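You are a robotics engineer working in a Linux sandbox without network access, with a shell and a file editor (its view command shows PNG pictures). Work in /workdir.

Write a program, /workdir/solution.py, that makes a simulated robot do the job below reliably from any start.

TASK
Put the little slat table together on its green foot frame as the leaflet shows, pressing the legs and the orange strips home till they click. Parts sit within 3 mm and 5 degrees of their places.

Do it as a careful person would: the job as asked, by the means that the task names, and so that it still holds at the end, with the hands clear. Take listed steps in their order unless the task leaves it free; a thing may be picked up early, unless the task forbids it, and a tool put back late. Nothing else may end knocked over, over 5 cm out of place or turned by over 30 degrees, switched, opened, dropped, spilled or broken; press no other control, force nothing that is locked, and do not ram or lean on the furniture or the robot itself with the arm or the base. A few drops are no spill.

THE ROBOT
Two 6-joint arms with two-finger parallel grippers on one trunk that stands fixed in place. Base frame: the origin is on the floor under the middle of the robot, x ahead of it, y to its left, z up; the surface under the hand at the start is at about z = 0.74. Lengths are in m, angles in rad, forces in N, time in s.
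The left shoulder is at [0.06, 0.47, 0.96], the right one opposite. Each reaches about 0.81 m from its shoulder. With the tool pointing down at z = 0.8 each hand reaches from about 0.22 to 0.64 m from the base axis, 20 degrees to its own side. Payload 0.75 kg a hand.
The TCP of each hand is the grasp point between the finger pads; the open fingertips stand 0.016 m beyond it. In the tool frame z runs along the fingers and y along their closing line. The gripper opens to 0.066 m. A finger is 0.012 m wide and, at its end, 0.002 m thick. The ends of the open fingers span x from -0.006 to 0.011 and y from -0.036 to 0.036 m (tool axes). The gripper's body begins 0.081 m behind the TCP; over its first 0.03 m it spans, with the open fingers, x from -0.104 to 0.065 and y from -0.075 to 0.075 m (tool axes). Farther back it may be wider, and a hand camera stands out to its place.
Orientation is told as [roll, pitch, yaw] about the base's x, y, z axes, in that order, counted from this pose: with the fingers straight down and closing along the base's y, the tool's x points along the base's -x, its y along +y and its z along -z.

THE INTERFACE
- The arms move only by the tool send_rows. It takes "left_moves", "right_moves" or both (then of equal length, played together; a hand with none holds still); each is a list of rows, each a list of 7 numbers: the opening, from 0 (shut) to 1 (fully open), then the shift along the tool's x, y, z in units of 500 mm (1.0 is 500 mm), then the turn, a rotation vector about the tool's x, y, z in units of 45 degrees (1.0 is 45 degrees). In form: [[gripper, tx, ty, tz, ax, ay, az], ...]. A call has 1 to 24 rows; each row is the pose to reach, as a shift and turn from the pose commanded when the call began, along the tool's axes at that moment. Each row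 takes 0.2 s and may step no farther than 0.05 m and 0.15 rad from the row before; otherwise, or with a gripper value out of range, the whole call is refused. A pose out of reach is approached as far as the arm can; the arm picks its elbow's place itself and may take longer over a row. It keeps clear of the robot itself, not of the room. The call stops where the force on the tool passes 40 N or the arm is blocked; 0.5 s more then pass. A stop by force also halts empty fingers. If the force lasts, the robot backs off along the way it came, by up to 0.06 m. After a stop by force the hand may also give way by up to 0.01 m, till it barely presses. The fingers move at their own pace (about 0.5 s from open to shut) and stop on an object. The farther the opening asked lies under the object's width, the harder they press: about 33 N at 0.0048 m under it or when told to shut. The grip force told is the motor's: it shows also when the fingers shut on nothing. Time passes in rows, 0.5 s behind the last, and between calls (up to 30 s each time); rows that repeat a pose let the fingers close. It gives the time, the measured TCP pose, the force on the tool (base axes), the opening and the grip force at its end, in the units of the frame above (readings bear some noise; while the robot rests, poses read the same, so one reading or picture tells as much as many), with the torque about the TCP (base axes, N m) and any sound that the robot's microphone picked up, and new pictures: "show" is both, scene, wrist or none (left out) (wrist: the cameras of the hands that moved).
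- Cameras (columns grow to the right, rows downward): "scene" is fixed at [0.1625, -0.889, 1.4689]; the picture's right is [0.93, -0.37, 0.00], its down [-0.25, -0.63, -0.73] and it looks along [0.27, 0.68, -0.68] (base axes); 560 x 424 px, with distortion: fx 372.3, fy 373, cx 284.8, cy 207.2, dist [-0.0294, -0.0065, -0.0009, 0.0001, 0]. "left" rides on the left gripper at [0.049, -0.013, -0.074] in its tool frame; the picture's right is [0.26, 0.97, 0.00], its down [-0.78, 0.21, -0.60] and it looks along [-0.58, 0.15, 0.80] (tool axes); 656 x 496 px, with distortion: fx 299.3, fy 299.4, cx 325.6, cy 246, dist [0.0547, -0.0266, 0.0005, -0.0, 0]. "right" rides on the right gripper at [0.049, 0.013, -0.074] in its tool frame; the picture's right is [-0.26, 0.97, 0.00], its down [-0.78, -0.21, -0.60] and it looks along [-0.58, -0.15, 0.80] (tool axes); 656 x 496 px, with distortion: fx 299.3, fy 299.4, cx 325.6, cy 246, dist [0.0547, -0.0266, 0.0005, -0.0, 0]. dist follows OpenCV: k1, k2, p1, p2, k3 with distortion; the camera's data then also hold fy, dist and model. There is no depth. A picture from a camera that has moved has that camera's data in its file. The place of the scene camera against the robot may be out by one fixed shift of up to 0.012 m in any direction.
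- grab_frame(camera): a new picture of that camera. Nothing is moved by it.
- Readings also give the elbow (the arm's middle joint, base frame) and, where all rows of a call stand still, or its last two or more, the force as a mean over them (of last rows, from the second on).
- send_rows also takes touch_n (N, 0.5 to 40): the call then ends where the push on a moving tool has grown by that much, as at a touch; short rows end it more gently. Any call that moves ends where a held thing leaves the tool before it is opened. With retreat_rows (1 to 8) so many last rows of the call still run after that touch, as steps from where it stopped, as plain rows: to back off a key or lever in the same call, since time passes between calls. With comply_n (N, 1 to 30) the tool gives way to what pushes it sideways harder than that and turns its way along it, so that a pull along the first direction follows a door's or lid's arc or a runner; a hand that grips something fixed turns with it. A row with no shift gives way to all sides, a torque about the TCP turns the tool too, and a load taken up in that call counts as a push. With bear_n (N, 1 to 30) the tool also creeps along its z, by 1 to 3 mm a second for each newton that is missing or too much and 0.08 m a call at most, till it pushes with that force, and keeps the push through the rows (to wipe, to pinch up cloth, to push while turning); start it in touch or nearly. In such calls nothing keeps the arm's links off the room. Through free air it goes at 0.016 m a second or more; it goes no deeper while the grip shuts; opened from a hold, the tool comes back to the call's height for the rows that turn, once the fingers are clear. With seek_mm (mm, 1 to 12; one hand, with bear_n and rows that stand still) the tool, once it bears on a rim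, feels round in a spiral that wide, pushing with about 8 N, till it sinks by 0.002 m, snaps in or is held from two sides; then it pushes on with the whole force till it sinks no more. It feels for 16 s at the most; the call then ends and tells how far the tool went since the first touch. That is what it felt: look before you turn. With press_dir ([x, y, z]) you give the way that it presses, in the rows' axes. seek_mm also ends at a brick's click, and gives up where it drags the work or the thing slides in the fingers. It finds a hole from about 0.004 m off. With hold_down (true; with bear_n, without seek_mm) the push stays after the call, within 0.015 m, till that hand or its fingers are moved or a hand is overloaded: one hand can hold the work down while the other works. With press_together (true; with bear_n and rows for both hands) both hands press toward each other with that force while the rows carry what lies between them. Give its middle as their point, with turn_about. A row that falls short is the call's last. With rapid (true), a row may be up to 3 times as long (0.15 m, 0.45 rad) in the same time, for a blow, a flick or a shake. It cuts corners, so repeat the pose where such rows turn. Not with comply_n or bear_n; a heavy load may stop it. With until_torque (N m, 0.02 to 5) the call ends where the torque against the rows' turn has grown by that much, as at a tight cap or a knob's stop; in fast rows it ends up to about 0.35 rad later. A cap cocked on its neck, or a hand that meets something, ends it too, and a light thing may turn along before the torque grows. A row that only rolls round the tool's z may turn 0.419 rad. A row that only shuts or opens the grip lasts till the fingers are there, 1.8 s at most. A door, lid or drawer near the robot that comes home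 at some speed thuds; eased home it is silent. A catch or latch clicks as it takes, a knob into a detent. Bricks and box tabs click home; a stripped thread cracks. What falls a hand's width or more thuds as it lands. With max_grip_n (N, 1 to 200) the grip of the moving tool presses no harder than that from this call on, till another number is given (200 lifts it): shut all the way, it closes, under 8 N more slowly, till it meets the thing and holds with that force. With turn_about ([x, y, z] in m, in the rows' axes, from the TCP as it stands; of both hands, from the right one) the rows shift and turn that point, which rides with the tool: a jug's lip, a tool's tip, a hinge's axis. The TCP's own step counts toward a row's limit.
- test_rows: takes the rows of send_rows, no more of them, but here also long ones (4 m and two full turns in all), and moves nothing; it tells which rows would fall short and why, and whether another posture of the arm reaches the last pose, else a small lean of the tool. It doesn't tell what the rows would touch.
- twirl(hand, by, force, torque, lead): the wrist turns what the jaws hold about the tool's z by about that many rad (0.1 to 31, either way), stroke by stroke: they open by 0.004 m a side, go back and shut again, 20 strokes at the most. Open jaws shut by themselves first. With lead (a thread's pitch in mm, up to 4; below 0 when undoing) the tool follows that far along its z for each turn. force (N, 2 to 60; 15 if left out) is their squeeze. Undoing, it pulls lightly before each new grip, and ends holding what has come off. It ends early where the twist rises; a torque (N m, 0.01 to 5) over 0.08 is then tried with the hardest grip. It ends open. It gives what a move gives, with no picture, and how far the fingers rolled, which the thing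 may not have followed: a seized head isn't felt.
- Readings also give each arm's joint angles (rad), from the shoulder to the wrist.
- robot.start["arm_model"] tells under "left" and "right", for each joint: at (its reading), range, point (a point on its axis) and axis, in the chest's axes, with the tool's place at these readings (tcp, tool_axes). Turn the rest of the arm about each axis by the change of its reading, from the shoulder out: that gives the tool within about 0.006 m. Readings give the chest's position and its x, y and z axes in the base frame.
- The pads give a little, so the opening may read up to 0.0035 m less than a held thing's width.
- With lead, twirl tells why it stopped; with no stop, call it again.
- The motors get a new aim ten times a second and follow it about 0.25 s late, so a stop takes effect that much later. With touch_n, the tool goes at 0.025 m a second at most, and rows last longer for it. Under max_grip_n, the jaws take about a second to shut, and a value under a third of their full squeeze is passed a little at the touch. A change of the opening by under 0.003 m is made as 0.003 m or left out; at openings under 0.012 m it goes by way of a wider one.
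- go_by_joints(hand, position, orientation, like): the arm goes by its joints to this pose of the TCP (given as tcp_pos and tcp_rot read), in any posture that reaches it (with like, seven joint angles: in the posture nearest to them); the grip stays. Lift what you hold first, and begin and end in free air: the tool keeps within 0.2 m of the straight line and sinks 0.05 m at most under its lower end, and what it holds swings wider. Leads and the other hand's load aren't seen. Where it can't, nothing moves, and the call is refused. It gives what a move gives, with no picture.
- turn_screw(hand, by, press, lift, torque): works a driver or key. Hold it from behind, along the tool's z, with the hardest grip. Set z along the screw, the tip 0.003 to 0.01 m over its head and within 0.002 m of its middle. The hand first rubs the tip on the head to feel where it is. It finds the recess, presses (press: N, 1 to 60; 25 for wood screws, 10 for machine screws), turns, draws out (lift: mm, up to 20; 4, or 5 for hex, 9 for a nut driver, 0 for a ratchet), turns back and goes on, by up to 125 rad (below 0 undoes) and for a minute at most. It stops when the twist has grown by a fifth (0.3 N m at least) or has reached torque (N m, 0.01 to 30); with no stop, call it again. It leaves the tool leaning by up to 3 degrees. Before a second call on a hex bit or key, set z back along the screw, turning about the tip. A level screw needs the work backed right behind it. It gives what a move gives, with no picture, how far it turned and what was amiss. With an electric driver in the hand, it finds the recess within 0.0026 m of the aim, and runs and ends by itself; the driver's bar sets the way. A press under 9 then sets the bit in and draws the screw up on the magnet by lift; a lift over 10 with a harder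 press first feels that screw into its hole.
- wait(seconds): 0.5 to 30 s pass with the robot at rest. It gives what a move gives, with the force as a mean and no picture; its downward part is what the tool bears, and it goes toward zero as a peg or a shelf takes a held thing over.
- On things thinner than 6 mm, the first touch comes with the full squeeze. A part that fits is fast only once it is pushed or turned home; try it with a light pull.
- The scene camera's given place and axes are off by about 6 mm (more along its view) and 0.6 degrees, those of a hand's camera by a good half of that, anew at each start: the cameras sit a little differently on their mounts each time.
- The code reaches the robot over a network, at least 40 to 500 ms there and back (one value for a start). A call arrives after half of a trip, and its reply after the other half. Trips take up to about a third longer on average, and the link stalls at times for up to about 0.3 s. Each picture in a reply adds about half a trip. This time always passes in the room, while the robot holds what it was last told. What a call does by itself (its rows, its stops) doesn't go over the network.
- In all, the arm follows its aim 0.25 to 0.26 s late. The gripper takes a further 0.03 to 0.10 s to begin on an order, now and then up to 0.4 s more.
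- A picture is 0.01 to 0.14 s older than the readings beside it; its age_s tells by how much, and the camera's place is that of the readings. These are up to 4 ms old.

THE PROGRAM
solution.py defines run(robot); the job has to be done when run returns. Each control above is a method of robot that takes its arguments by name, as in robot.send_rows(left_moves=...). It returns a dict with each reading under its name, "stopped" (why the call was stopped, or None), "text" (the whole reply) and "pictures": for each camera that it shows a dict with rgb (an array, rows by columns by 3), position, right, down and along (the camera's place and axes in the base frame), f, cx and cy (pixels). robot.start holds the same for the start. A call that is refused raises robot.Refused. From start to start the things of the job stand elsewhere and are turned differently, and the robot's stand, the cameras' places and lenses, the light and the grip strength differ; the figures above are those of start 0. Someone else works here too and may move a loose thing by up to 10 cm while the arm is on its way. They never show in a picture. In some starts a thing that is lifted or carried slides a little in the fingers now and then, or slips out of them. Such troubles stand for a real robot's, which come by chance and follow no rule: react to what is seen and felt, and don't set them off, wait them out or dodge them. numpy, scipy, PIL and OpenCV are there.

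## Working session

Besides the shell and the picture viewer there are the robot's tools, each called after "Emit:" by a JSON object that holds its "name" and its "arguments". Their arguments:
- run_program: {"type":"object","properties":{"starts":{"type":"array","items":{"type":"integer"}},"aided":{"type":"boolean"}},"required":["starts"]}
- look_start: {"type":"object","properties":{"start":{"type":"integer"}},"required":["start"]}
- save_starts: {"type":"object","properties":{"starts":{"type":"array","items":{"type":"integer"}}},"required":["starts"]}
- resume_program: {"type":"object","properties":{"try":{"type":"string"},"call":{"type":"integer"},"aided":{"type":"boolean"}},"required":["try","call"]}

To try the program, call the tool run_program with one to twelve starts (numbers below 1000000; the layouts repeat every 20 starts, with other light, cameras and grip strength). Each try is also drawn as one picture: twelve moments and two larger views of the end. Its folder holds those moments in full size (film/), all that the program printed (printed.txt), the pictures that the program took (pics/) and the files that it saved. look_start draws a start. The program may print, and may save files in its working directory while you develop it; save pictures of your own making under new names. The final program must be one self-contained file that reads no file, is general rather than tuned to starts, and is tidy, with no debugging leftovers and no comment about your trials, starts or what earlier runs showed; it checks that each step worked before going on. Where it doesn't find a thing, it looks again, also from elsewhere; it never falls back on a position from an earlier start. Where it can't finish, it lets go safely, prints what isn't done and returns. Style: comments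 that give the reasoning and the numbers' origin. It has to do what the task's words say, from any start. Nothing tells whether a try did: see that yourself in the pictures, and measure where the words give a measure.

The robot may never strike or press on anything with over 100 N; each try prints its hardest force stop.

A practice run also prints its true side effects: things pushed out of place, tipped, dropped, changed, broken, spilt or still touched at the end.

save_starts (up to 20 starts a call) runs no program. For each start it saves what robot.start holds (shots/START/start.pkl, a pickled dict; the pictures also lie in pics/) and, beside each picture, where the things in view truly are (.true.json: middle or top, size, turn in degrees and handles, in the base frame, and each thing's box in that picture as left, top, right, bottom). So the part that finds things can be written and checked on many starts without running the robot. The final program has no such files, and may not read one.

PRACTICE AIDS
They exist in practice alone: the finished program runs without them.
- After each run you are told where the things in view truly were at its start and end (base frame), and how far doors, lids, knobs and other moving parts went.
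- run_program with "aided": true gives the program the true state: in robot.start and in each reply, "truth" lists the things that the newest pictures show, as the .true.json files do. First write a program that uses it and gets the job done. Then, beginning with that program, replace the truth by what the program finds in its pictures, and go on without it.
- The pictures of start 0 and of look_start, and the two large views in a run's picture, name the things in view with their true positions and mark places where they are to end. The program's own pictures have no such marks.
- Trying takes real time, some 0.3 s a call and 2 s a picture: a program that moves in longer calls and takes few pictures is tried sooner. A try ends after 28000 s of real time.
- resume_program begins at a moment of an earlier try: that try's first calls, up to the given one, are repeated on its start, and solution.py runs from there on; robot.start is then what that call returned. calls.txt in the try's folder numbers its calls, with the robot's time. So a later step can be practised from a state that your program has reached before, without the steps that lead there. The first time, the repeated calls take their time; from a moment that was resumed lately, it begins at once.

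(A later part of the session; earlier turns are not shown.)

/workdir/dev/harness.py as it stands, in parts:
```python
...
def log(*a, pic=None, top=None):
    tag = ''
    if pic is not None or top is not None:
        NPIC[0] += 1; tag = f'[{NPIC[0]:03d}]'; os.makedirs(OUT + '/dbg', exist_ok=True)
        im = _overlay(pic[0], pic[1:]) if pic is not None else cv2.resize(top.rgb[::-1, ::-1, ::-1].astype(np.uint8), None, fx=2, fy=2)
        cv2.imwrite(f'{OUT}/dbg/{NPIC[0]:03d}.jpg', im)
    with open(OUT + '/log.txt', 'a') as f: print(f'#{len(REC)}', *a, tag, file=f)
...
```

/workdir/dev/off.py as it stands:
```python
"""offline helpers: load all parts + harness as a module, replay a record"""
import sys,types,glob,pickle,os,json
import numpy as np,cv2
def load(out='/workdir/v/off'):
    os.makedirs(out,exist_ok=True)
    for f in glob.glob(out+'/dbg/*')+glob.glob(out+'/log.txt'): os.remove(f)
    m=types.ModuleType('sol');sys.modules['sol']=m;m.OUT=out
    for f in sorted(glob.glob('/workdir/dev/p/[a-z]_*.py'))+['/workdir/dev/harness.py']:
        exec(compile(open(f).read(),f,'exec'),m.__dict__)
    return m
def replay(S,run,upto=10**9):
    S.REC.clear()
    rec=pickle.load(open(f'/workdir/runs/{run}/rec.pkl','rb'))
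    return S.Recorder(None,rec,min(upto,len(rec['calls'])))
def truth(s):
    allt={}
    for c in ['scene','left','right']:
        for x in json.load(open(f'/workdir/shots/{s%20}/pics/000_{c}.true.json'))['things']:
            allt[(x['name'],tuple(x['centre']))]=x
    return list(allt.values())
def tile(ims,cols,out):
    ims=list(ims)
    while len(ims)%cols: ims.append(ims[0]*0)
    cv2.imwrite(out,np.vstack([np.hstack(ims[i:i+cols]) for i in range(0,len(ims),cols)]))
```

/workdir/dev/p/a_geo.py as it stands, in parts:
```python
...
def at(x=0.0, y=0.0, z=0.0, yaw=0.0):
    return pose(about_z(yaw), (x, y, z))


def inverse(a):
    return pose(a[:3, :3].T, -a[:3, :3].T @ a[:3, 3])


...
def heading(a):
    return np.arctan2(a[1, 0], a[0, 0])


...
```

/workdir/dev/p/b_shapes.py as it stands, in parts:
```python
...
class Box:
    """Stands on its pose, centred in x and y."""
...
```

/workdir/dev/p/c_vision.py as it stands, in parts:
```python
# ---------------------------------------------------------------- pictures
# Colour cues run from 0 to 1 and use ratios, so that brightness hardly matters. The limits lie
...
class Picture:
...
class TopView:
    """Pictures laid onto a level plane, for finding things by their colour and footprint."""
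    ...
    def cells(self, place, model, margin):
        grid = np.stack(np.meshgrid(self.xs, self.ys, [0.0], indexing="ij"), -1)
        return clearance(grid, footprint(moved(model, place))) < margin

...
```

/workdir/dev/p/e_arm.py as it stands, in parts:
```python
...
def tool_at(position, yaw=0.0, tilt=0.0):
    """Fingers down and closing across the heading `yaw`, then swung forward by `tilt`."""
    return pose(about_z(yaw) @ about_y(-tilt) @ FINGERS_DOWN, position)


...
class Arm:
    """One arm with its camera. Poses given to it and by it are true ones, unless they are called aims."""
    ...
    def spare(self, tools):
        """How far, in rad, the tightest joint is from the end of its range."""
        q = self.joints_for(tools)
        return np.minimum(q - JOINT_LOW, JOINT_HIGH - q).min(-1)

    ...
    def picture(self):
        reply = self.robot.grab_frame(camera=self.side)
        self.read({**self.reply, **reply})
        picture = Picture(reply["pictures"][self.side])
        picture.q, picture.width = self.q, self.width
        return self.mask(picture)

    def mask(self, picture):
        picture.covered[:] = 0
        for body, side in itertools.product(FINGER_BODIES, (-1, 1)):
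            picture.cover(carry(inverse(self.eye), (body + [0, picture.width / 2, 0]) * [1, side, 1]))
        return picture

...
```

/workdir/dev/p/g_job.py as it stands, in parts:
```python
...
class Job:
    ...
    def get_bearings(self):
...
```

Emit:
{"name": "run_program", "arguments": {"starts": [100,102,107,114,115,118]}}

```text
start 100: the program ran to its end; ended at 74 s after 37 calls; force stops 0; side effects: none; picture: runs/011_start100/film.png
truly, at the start (base frame, m): foot frame middle [0.511, -0.075, 0.757], turned 13.0 degrees; pegged rail middle [0.389, -0.305, 0.754], turned -111.0 degrees; pegged rail middle [0.454, -0.521, 0.754], turned -73.0 degrees; dark slat middle [0.516, 0.328, 0.756], turned -2.0 degrees; pale slat middle [0.518, 0.378, 0.756], turned -2.0 degrees; pale slat middle [0.515, 0.278, 0.756], turned -2.0 degrees; pale slat middle [0.513, 0.228, 0.756], turned -2.0 degrees; pale slat middle [0.51, 0.128, 0.756], turned -2.0 degrees; dark slat middle [0.511, 0.178, 0.756], turned -2.0 degrees; table leg middle [0.607, -0.28, 0.797], turned -112.0 degrees; table leg middle [0.588, -0.327, 0.797], turned -112.0 degrees; table leg middle [0.57, -0.373, 0.797], turned -112.0 degrees; table leg middle [0.551, -0.419, 0.797], turned -112.0 degrees; keeper strip middle [0.297, -0.061, 0.746], turned 26.0 degrees; keeper strip middle [0.296, -0.527, 0.746], turned -7.0 degrees; slat rest middle [0.514, 0.253, 0.746], turned -92.0 degrees
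truly, at the end (base frame, m): foot frame middle [0.511, -0.075, 0.757], turned 13.0 degrees; pegged rail middle [0.389, -0.305, 0.754], turned -111.0 degrees; pegged rail middle [0.454, -0.521, 0.754], turned -73.0 degrees; dark slat middle [0.516, 0.328, 0.756], turned -2.0 degrees; pale slat middle [0.518, 0.378, 0.756], turned -2.0 degrees; pale slat middle [0.515, 0.278, 0.756], turned -2.0 degrees; pale slat middle [0.513, 0.228, 0.756], turned -2.0 degrees; pale slat middle [0.51, 0.128, 0.756], turned -2.0 degrees; dark slat middle [0.511, 0.178, 0.756], turned -2.0 degrees; table leg middle [0.607, -0.28, 0.797], turned -112.0 degrees; table leg middle [0.588, -0.327, 0.797], turned -112.0 degrees; table leg middle [0.57, -0.373, 0.797], turned -112.0 degrees; table leg middle [0.551, -0.419, 0.797], turned -112.0 degrees; keeper strip middle [0.297, -0.061, 0.746], turned 26.0 degrees; keeper strip middle [0.296, -0.527, 0.746], turned -7.0 degrees; leg holder middle [0.579, -0.35, 0.753], turned -112.0 degrees

start 102: the program ran to its end; ended at 62 s after 36 calls; force stops 0; side effects: none; picture: runs/011_start102/film.png
truly, at the start (base frame, m): foot frame middle [0.472, -0.013, 0.757], turned 94.0 degrees; pegged rail middle [0.393, -0.429, 0.754], turned -98.0 degrees; pegged rail middle [0.363, -0.327, 0.754], turned -93.0 degrees; dark slat middle [0.37, 0.381, 0.756], turned 6.0 degrees; pale slat middle [0.365, 0.431, 0.756], turned 6.0 degrees; pale slat middle [0.375, 0.331, 0.756], turned 6.0 degrees; pale slat middle [0.38, 0.282, 0.756], turned 6.0 degrees; pale slat middle [0.39, 0.182, 0.756], turned 6.0 degrees; dark slat middle [0.385, 0.232, 0.756], turned 6.0 degrees; table leg middle [0.566, -0.174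, 0.797], turned -94.0 degrees; table leg middle [0.563, -0.224, 0.797], turned -94.0 degrees; table leg middle [0.559, -0.273, 0.797], turned -94.0 degrees; table leg middle [0.555, -0.323, 0.797], turned -94.0 degrees; keeper strip middle [0.291, -0.143, 0.746], turned 160.0 degrees; keeper strip middle [0.338, -0.376, 0.746], turned -89.0 degrees; slat rest middle [0.377, 0.306, 0.746], turned -84.0 degrees
truly, at the end (base frame, m): foot frame middle [0.472, -0.013, 0.757], turned 94.0 degrees; pegged rail middle [0.393, -0.429, 0.754], turned -98.0 degrees; pegged rail middle [0.363, -0.327, 0.754], turned -93.0 degrees; dark slat middle [0.37, 0.381, 0.756], turned 6.0 degrees; pale slat middle [0.365, 0.431, 0.756], turned 6.0 degrees; pale slat middle [0.375, 0.331, 0.756], turned 6.0 degrees; pale slat middle [0.38, 0.282, 0.756], turned 6.0 degrees; pale slat middle [0.39, 0.182, 0.756], turned 6.0 degrees; dark slat middle [0.385, 0.232, 0.756], turned 6.0 degrees; table leg middle [0.566, -0.174, 0.797], turned -94.0 degrees; table leg middle [0.563, -0.224, 0.797], turned -94.0 degrees; table leg middle [0.559, -0.273, 0.797], turned -94.0 degrees; table leg middle [0.555, -0.323, 0.797], turned -94.0 degrees; keeper strip middle [0.291, -0.143, 0.746], turned 160.0 degrees; keeper strip middle [0.338, -0.376, 0.746], turned -89.0 degrees; slat rest middle [0.377, 0.306, 0.746], turned -84.0 degrees

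start 107: the program ran to its end; ended at 82 s after 37 calls; force stops 0; side effects: none; picture: runs/011_start107/film.png
truly, at the start (base frame, m): foot frame middle [0.435, -0.07, 0.757], turned -90.0 degrees; pegged rail middle [0.347, -0.526, 0.754], turned -44.0 degrees; pegged rail middle [0.325, -0.307, 0.754], turned -122.0 degrees; dark slat middle [0.417, 0.287, 0.756], turned -8.0 degrees; pale slat middle [0.425, 0.336, 0.756], turned -8.0 degrees; pale slat middle [0.41, 0.237, 0.756], turned -8.0 degrees; pale slat middle [0.403, 0.188, 0.756], turned -8.0 degrees; pale slat middle [0.389, 0.089, 0.756], turned -8.0 degrees; dark slat middle [0.396, 0.138, 0.756], turned -8.0 degrees; table leg middle [0.528, -0.287, 0.797], turned -93.0 degrees; table leg middle [0.525, -0.337, 0.797], turned -93.0 degrees; table leg middle [0.522, -0.387, 0.797], turned -93.0 degrees; table leg middle [0.519, -0.437, 0.797], turned -93.0 degrees; keeper strip middle [0.518, -0.209, 0.746], turned 90.0 degrees; keeper strip middle [0.64, -0.429, 0.746], turned -151.0 degrees; slat rest middle [0.407, 0.213, 0.746], turned -98.0 degrees
truly, at the end (base frame, m): foot frame middle [0.435, -0.07, 0.757], turned -90.0 degrees; pegged rail middle [0.347, -0.526, 0.754], turned -44.0 degrees; pegged rail middle [0.325, -0.307, 0.754], turned -122.0 degrees; dark slat middle [0.417, 0.287, 0.756], turned -8.0 degrees; pale slat middle [0.425, 0.336, 0.756], turned -8.0 degrees; pale slat middle [0.41, 0.237, 0.756], turned -8.0 degrees; pale slat middle [0.403, 0.188, 0.756], turned -8.0 degrees; pale slat middle [0.389, 0.089, 0.756], turned -8.0 degrees; dark slat middle [0.396, 0.138, 0.756], turned -8.0 degrees; table leg middle [0.528, -0.287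, 0.797], turned -93.0 degrees; table leg middle [0.525, -0.337, 0.797], turned -93.0 degrees; table leg middle [0.522, -0.387, 0.797], turned -93.0 degrees; table leg middle [0.519, -0.437, 0.797], turned -93.0 degrees; keeper strip middle [0.518, -0.209, 0.746], turned 90.0 degrees; keeper strip middle [0.64, -0.429, 0.746], turned -151.0 degrees; leg holder middle [0.524, -0.362, 0.753], turned -93.0 degrees

start 114: the program ran to its end; ended at 63 s after 36 calls; force stops 0; side effects: none; picture: runs/011_start114/film.png
truly, at the start (base frame, m): foot frame middle [0.472, 0.079, 0.757], turned -11.0 degrees; pegged rail middle [0.304, -0.129, 0.754], turned -70.0 degrees; pegged rail middle [0.575, -0.349, 0.754], turned -83.0 degrees; dark slat middle [0.391, 0.465, 0.756], turned 3.0 degrees; pale slat middle [0.388, 0.514, 0.756], turned 3.0 degrees; pale slat middle [0.393, 0.415, 0.756], turned 3.0 degrees; pale slat middle [0.396, 0.365, 0.756], turned 3.0 degrees; pale slat middle [0.401, 0.265, 0.756], turned 3.0 degrees; dark slat middle [0.398, 0.315, 0.756], turned 3.0 degrees; table leg middle [0.508, -0.104, 0.797], turned -106.0 degrees; table leg middle [0.494, -0.152, 0.797], turned -106.0 degrees; table leg middle [0.481, -0.201, 0.797], turned -106.0 degrees; table leg middle [0.467, -0.249, 0.797], turned -106.0 degrees; keeper strip middle [0.278, 0.113, 0.746], turned 18.0 degrees; keeper strip middle [0.334, -0.349, 0.746], turned 66.0 degrees; slat rest middle [0.395, 0.39, 0.746], turned -87.0 degrees
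truly, at the end (base frame, m): foot frame middle [0.472, 0.079, 0.757], turned -11.0 degrees; pegged rail middle [0.304, -0.129, 0.754], turned -70.0 degrees; pegged rail middle [0.575, -0.349, 0.754], turned -83.0 degrees; dark slat middle [0.391, 0.465, 0.756], turned 3.0 degrees; pale slat middle [0.388, 0.514, 0.756], turned 3.0 degrees; pale slat middle [0.393, 0.415, 0.756], turned 3.0 degrees; pale slat middle [0.396, 0.365, 0.756], turned 3.0 degrees; pale slat middle [0.401, 0.265, 0.756], turned 3.0 degrees; dark slat middle [0.398, 0.315, 0.756], turned 3.0 degrees; table leg middle [0.508, -0.104, 0.797], turned -106.0 degrees; table leg middle [0.494, -0.152, 0.797], turned -106.0 degrees; keeper strip middle [0.278, 0.113, 0.746], turned 18.0 degrees; keeper strip middle [0.334, -0.349, 0.746], turned 66.0 degrees; slat rest middle [0.395, 0.39, 0.746], turned -87.0 degrees; leg holder middle [0.487, -0.177, 0.753], turned -106.0 degrees

start 115: the program ran to its end; ended at 62 s after 36 calls; force stops 0; side effects: none; picture: runs/011_start115/film.png
truly, at the start (base frame, m): foot frame middle [0.456, -0.009, 0.757], turned -177.0 degrees; pegged rail middle [0.245, -0.082, 0.754], turned 37.0 degrees; pegged rail middle [0.557, -0.321, 0.754], turned -3.0 degrees; dark slat middle [0.341, 0.371, 0.756], turned 13.0 degrees; pale slat middle [0.33, 0.42, 0.756], turned 13.0 degrees; pale slat middle [0.352, 0.322, 0.756], turned 13.0 degrees; pale slat middle [0.363, 0.273, 0.756], turned 13.0 degrees; pale slat middle [0.385, 0.176, 0.756], turned 13.0 degrees; dark slat middle [0.374, 0.225, 0.756], turned 13.0 degrees; table leg middle [0.488, -0.181, 0.797], turned -88.0 degrees; table leg middle [0.489, -0.231,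 0.797], turned -88.0 degrees; table leg middle [0.49, -0.281, 0.797], turned -88.0 degrees; table leg middle [0.492, -0.331, 0.797], turned -88.0 degrees; keeper strip middle [0.323, -0.221, 0.746], turned -83.0 degrees; keeper strip middle [0.281, -0.384, 0.746], turned -113.0 degrees; slat rest middle [0.357, 0.298, 0.746], turned -77.0 degrees
truly, at the end (base frame, m): foot frame middle [0.456, -0.009, 0.757], turned -177.0 degrees; pegged rail middle [0.245, -0.082, 0.754], turned 37.0 degrees; pegged rail middle [0.557, -0.321, 0.754], turned -3.0 degrees; dark slat middle [0.341, 0.371, 0.756], turned 13.0 degrees; pale slat middle [0.33, 0.42, 0.756], turned 13.0 degrees; pale slat middle [0.352, 0.322, 0.756], turned 13.0 degrees; pale slat middle [0.363, 0.273, 0.756], turned 13.0 degrees; pale slat middle [0.385, 0.176, 0.756], turned 13.0 degrees; dark slat middle [0.374, 0.225, 0.756], turned 13.0 degrees; table leg middle [0.488, -0.181, 0.797], turned -88.0 degrees; table leg middle [0.489, -0.231, 0.797], turned -88.0 degrees; table leg middle [0.49, -0.281, 0.797], turned -88.0 degrees; table leg middle [0.492, -0.331, 0.797], turned -88.0 degrees; keeper strip middle [0.323, -0.221, 0.746], turned -83.0 degrees; keeper strip middle [0.281, -0.384, 0.746], turned -113.0 degrees; slat rest middle [0.357, 0.298, 0.746], turned -77.0 degrees

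start 118: the program ran to its end; ended at 76 s after 37 calls; force stops 0; side effects: none; picture: runs/011_start118/film.png
truly, at the start (base frame, m): foot frame middle [0.382, -0.126, 0.757], turned -99.0 degrees; pegged rail middle [0.279, -0.36, 0.754], turned -88.0 degrees; pegged rail middle [0.304, -0.433, 0.754], turned -90.0 degrees; dark slat middle [0.409, 0.275, 0.756], turned -13.0 degrees; pale slat middle [0.42, 0.324, 0.756], turned -13.0 degrees; pale slat middle [0.397, 0.227, 0.756], turned -13.0 degrees; pale slat middle [0.386, 0.178, 0.756], turned -13.0 degrees; pale slat middle [0.363, 0.081, 0.756], turned -13.0 degrees; dark slat middle [0.374, 0.129, 0.756], turned -13.0 degrees; table leg middle [0.478, -0.306, 0.797], turned -85.0 degrees; table leg middle [0.482, -0.356, 0.797], turned -85.0 degrees; table leg middle [0.486, -0.406, 0.797], turned -85.0 degrees; table leg middle [0.49, -0.456, 0.797], turned -85.0 degrees; keeper strip middle [0.314, -0.56, 0.746], turned 80.0 degrees; keeper strip middle [0.261, -0.495, 0.746], turned -97.0 degrees; slat rest middle [0.392, 0.202, 0.746], turned -103.0 degrees
truly, at the end (base frame, m): foot frame middle [0.382, -0.126, 0.757], turned -99.0 degrees; pegged rail middle [0.279, -0.36, 0.754], turned -88.0 degrees; pegged rail middle [0.304, -0.433, 0.754], turned -90.0 degrees; dark slat middle [0.409, 0.275, 0.756], turned -13.0 degrees; pale slat middle [0.42, 0.324, 0.756], turned -13.0 degrees; pale slat middle [0.397, 0.227, 0.756], turned -13.0 degrees; pale slat middle [0.386, 0.178, 0.756], turned -13.0 degrees; pale slat middle [0.363, 0.081, 0.756], turned -13.0 degrees; dark slat middle [0.374, 0.129, 0.756], turned -13.0 degrees; table leg middle [0.478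, -0.306, 0.797], turned -85.0 degrees; table leg middle [0.482, -0.356, 0.797], turned -85.0 degrees; table leg middle [0.486, -0.406, 0.797], turned -85.0 degrees; table leg middle [0.49, -0.456, 0.797], turned -85.0 degrees; keeper strip middle [0.314, -0.56, 0.746], turned 80.0 degrees; keeper strip middle [0.261, -0.495, 0.746], turned -97.0 degrees; leg holder middle [0.484, -0.381, 0.753], turned -85.0 degrees
```

```bash
cd /workdir; cat > dev/ev.py <<'E'
import sys;sys.path.insert(0,'/workdir/dev')
from off import *
NAME={'rail':'pegged rail','strip':'keeper strip','holder':'leg holder','frame':'foot frame','leg':'table leg'}
def true_places(S,s):
    T=truth(s);out={}
    for x in T:
        yaw=x['yaw']+(90 if x['name'] in('pegged rail','keeper strip') else 0)
        out.setdefault(x['name'],[]).append(S.at(x['centre'][0],x['centre'][1],x['centre'][2]-x['size'][2]/2,yaw*S.DEG))
    L=out['table leg'];c=np.mean([p[:3,3] for p in L],0);out['leg holder']=[S.at(c[0],c[1],0.74,S.heading(L[0]))]
    return out
def err(S,tp,name,place):
    c=tp[NAME.get(name,name)];t=min(c,key=lambda p:np.linalg.norm(p[:2,3]-place[:2,3]))
    return (place[:2,3]-t[:2,3])*1000,((S.heading(place)-S.heading(t))/S.DEG+90)%180-90,t
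E
cat > /tmp/t.py <<'E'
import sys;sys.path.insert(0,'/workdir/dev')
from ev import *
import re
S=load()
for run in sorted(glob.glob('/workdir/runs/011_*')):
    s=int(run.split('start')[1]);tp=true_places(S,s);o=[]
    for l in open(run+'/log.txt'):
        m=re.match(r'#\d+ (pale slat|dark slat|holder|rail|strip) (\S+) \[(.*)\] (\S+)',l)
        if m:
            xy=list(map(float,m[3].split()));d,a,_=err(S,tp,m[1],S.at(*xy,0,float(m[4])*S.DEG));o.append(f'{m[1][0]}{m[2]}({d[0]:.0f},{d[1]:.0f})')
    print(s,' '.join(o));print('   ',[l.split()[2:6] for l in open(run+'/log.txt') if ' frame ' in l and 'False' not in l],[l for l in open(run+'/log.txt') if 'misses' in l][-1].strip())
E
python /tmp/t.py; python - <<'E'
import cv2,glob,numpy as np
ims=[cv2.resize(cv2.imread(sorted(glob.glob(r+'/dbg/*'))[-1]),None,fx=.75,fy=.75,interpolation=cv2.INTER_AREA) for r in sorted(glob.glob('/workdir/runs/011_*'))]
cv2.imwrite('/workdir/v/t.jpg',np.vstack([np.hstack(ims[i:i+2]) for i in (0,2,4)]))
E
```

```text
100 p0.95(-5,-2) p0.93(-4,0) p0.91(-4,-2) p0.91(-5,0) d0.67(-3,-1) d0.67(-2,-1) h0.29(-5,-1) r0.88(-7,-1) r0.88(-9,2) s0.95(-8,0) s0.88(-10,-1)
    [['right', '0.37', '492', '0.84'], ['left', '0.55', '375', '0.81']] #35   misses [0.879 0.588 0.541 1.477 1.604 2.796 4.129 2.079]
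102 p0.94(2,1) p0.91(4,1) p0.91(4,2) p0.9(2,0) d0.59(0,0) d0.58(3,2) h0.16(7,3) r0.9(4,0) r0.86(4,0) s1.0(5,1) s0.96(1,-1)
    [['right', '0.43', '492', '0.74'], ['left', '0.48', '474', '0.75']] #35   misses [1.051 1.687 1.754 3.308 0.769 2.576 1.914 1.914]
107 p0.79(5,-2) p0.69(-1,0) p0.62(0,1) p0.54(2,0) d0.52(4,0) d0.44(4,7) h0.59(6,-1) r0.91(3,-2) r0.9(-1,1) s1.0(2,-4) s0.98(0,0)
    [['right', '0.52', '464', '0.77'], ['left', '0.54', '382', '0.81']] #35   misses [1.438 1.51  0.98  1.653 1.271 1.503 2.524 1.77 ]
114 p0.38(-4,5) p0.33(-82,-601) p0.32(80,-427) p0.29(-4,-46) d0.4(-7,-6) d0.04(380,-414) h0.3(-214,-477) r0.91(5,7) r0.89(0,6) s0.96(-4,7) s0.9(174,178)
    [['right', '0.48', '337', '0.8'], ['left', '0.59', '495', '0.85']] #35   misses [0.399 1.894 3.71  2.417 1.796 1.145 1.98  2.41 ]
115 p0.94(16,-6) p0.93(12,-8) p0.9(13,-6) p0.82(15,-7) d0.58(14,-6) d0.56(20,-5) h0.3(6,-8) r0.91(-1,-12) r0.89(8,-5) s0.94(5,-7) s0.89(2,-6)
    [['right', '0.69', '444', '0.85'], ['left', '0.26', '430', '0.8']] #35   misses [0.443 1.13  2.163 1.98  1.099 5.182 1.513 3.437]
118 p0.44(7,6) p0.38(124,-441) p0.28(-35,-633) p0.28(0,7) d0.53(5,9) d0.39(0,10) h0.25(115,1036) r0.91(15,7) r0.84(16,6) s0.86(16,6) s0.61(203,191)
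    [['right', '0.54', '450', '0.84'], ['left', '0.2', '128', '0.76'], ['left', '0.1', '39', '0.88'], ['left', '0.0', '0', '0.0'], ['left', '0.0', '0', '0.0'], ['left', '0.27', '449', '0.8']] #35   misses [2.296 1.179 1.708 0.828 1.793 3.237 1.704]
```

View /workdir/v/t.jpg

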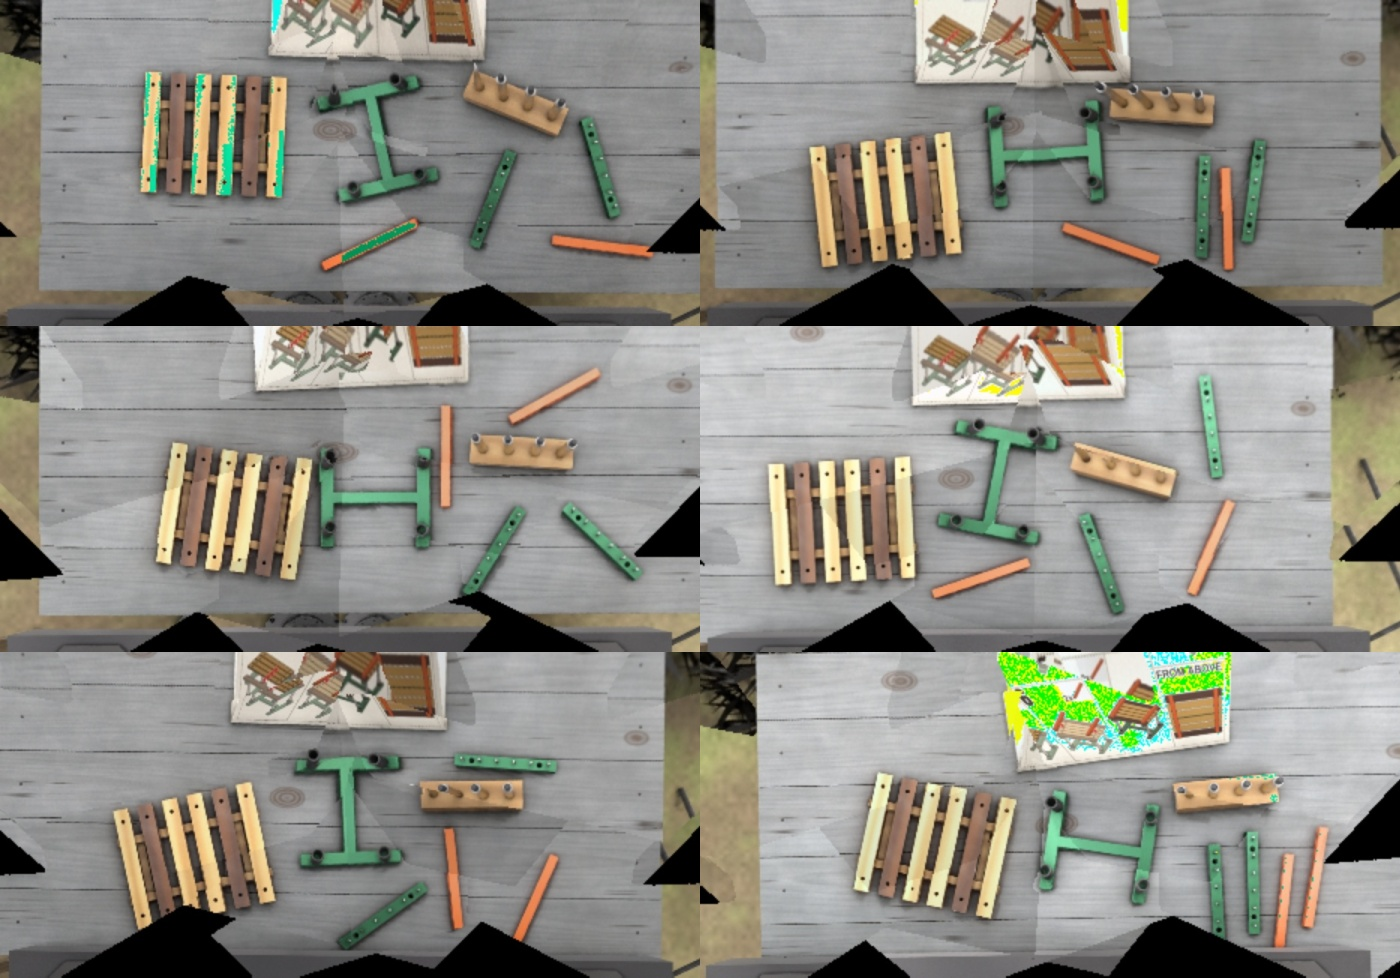

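```bash
cd /workdir; sed -i 's/top.rgb\[::-1, ::-1, ::-1\].astype/np.clip(top.rgb[::-1, ::-1, ::-1], 0, 255).astype/' dev/harness.py; cat > /tmp/t.py <<'E'
import sys;sys.path.insert(0,'/workdir/dev')
from ev import *
S=load()
keep={}
def log(*a,top=None,pic=None):
    if top is not None: keep['top']=top;keep['rgb']=top.rgb.copy();raise KeyboardInterrupt
S.log=log
out={}
for run in sorted(glob.glob('/workdir/runs/011_*')):
    s=int(run.split('start')[1]);tp=true_places(S,s)
    job=S.Job(replay(S,os.path.basename(run)))
    try: job.get_bearings()
    except KeyboardInterrupt: pass
    pics=[(r['pictures'][k['camera']]) for n,k,r in S.REC if n=='grab_frame']
    top=keep['top'];d,_,t=err(S,tp,'frame',job.frame);shift=S.at(*d/1000)
    o=[]
    for name,m in (('pale slat',[S.Box(S.at(),(.15,.012,.01))]),('dark slat',[S.Box(S.at(),(.15,.012,.01))]),('keeper strip',[S.Box(S.at(),(.15,.006,.01))]),('leg holder',[S.Box(S.at(),(.16,.03,.01))])):
        c=np.vstack([keep['rgb'][top.cells(shift@p,m,0)] for p in tp[name]]);o.append(f"{name[:4]} {np.median(c,0).round()}")
    g=[]
    for p in pics:
        sm=p['rgb'][::4,::4].reshape(-1,3).astype(float);gr=sm[(np.ptp(sm,axis=1)<.25*sm.max(1))&(sm.max(1)>70)&(sm.max(1)<245)];g.append(int(np.median(gr)))
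    print(s,*o,g)
    out[s]=dict(errors=[a.errors for a in job.arms],eyes=[a.eye for a in job.arms])
E
python /tmp/t.py
```

```text
100 pale [245. 199. 134.] dark [140. 106.  92.] keep [241. 130.  78.] leg  [166. 131.  96.] [126, 137, 130, 145, 131, 144, 137, 129, 141, 144, 133, 126, 137, 118]
102 pale [239. 198. 130.] dark [140. 106.  93.] keep [224. 127.  80.] leg  [164. 130.  92.] [130, 138, 145, 127, 133, 140, 132, 128, 155, 152, 135, 139, 137, 144]
107 pale [246. 218. 155.] dark [153. 116.  99.] keep [228. 172. 130.] leg  [187. 149. 109.] [155, 157, 158, 152, 158, 146, 152, 152, 158, 166, 134, 138, 148, 140]
114 pale [237. 228. 172.] dark [162. 129. 113.] keep [244. 172. 125.] leg  [224. 181. 135.] [162, 173, 173, 162, 140, 160, 135, 161, 184, 164, 150, 157, 164, 164]
115 pale [239. 197. 133.] dark [135. 102.  88.] keep [234. 134.  83.] leg  [166. 135.  99.] [138, 158, 131, 136, 150, 137, 138, 137, 155, 155, 137, 135, 134, 147]
118 pale [226. 216. 161.] dark [151. 116.  99.] keep [251. 184. 145.] leg  [213. 172. 127.] [151, 176, 164, 164, 167, 165, 164, 132, 178, 157, 145, 138, 144, 151]
```

```bash
cd /workdir; cat > /tmp/t.py <<'E'
import sys;sys.path.insert(0,'/workdir/dev')
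from ev import *
S=load();r=replay(S,'011_start100');a=S.Arm(r,'right');pic=S.Picture(r.start['pictures']['right']);pic.width=.066;a.mask(pic)
ims=[]
for poses in [((0.27,0.44,0,-12),(0.50,0.36,0,5),(0.38,0.26,0,0),(0.27,0.16,-15,-12)),((0.28,0.46,-15,-10),(0.50,0.40,0,5),(0.40,0.24,0,0),(0.28,0.18,-15,-10))]:
    V=[(pic,S.tool_at((x,-y,1.05),-yaw*S.DEG,t*S.DEG)@a.eye) for x,y,yaw,t in poses];print([round(float(a.spare(c@S.inverse(a.eye))),2) for _,c in V])
    top=S.TopView(V,S.WORK_X,(-.72,.2),.756)
    for i in range(0,len(top.xs),14): print('%.2f'%top.xs[i],''.join('#' if k else '.' for k in top.known[i,::-6]))
E
python /tmp/t.py
```

```text
[0.4, 0.58, 0.56, 0.39]
0.13 ......................................##############
0.17 ...#################################################
0.21 ..##################################################
0.26 ..##################################################
0.30 ...............#####################################
0.34 ..............#################################.....
0.38 ............######################################..
0.42 ........############################################
0.47 .......#############################################
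0.51 .......#############################################
0.55 ......##############################################
0.59 .....###############################################
0.63 ....################################################
0.68 ..##################################################
0.72 .###################################################
0.76 ####################################################
[0.43, 0.6, 0.53, 0.42]
0.13 ....................................................
0.17 .....###############################################
0.21 ....################################################
0.26 ...#################################################
0.30 ..##################################################
0.34 ................####################################
0.38 ..............######################################
0.42 .......#############################################
0.47 .......#############################################
0.51 ......##############################################
0.55 .....###############################################
0.59 .......#############################################
0.63 .....###############################################
0.68 ....############################################....
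0.72 ..###############################################...
0.76 .#################################################..
```

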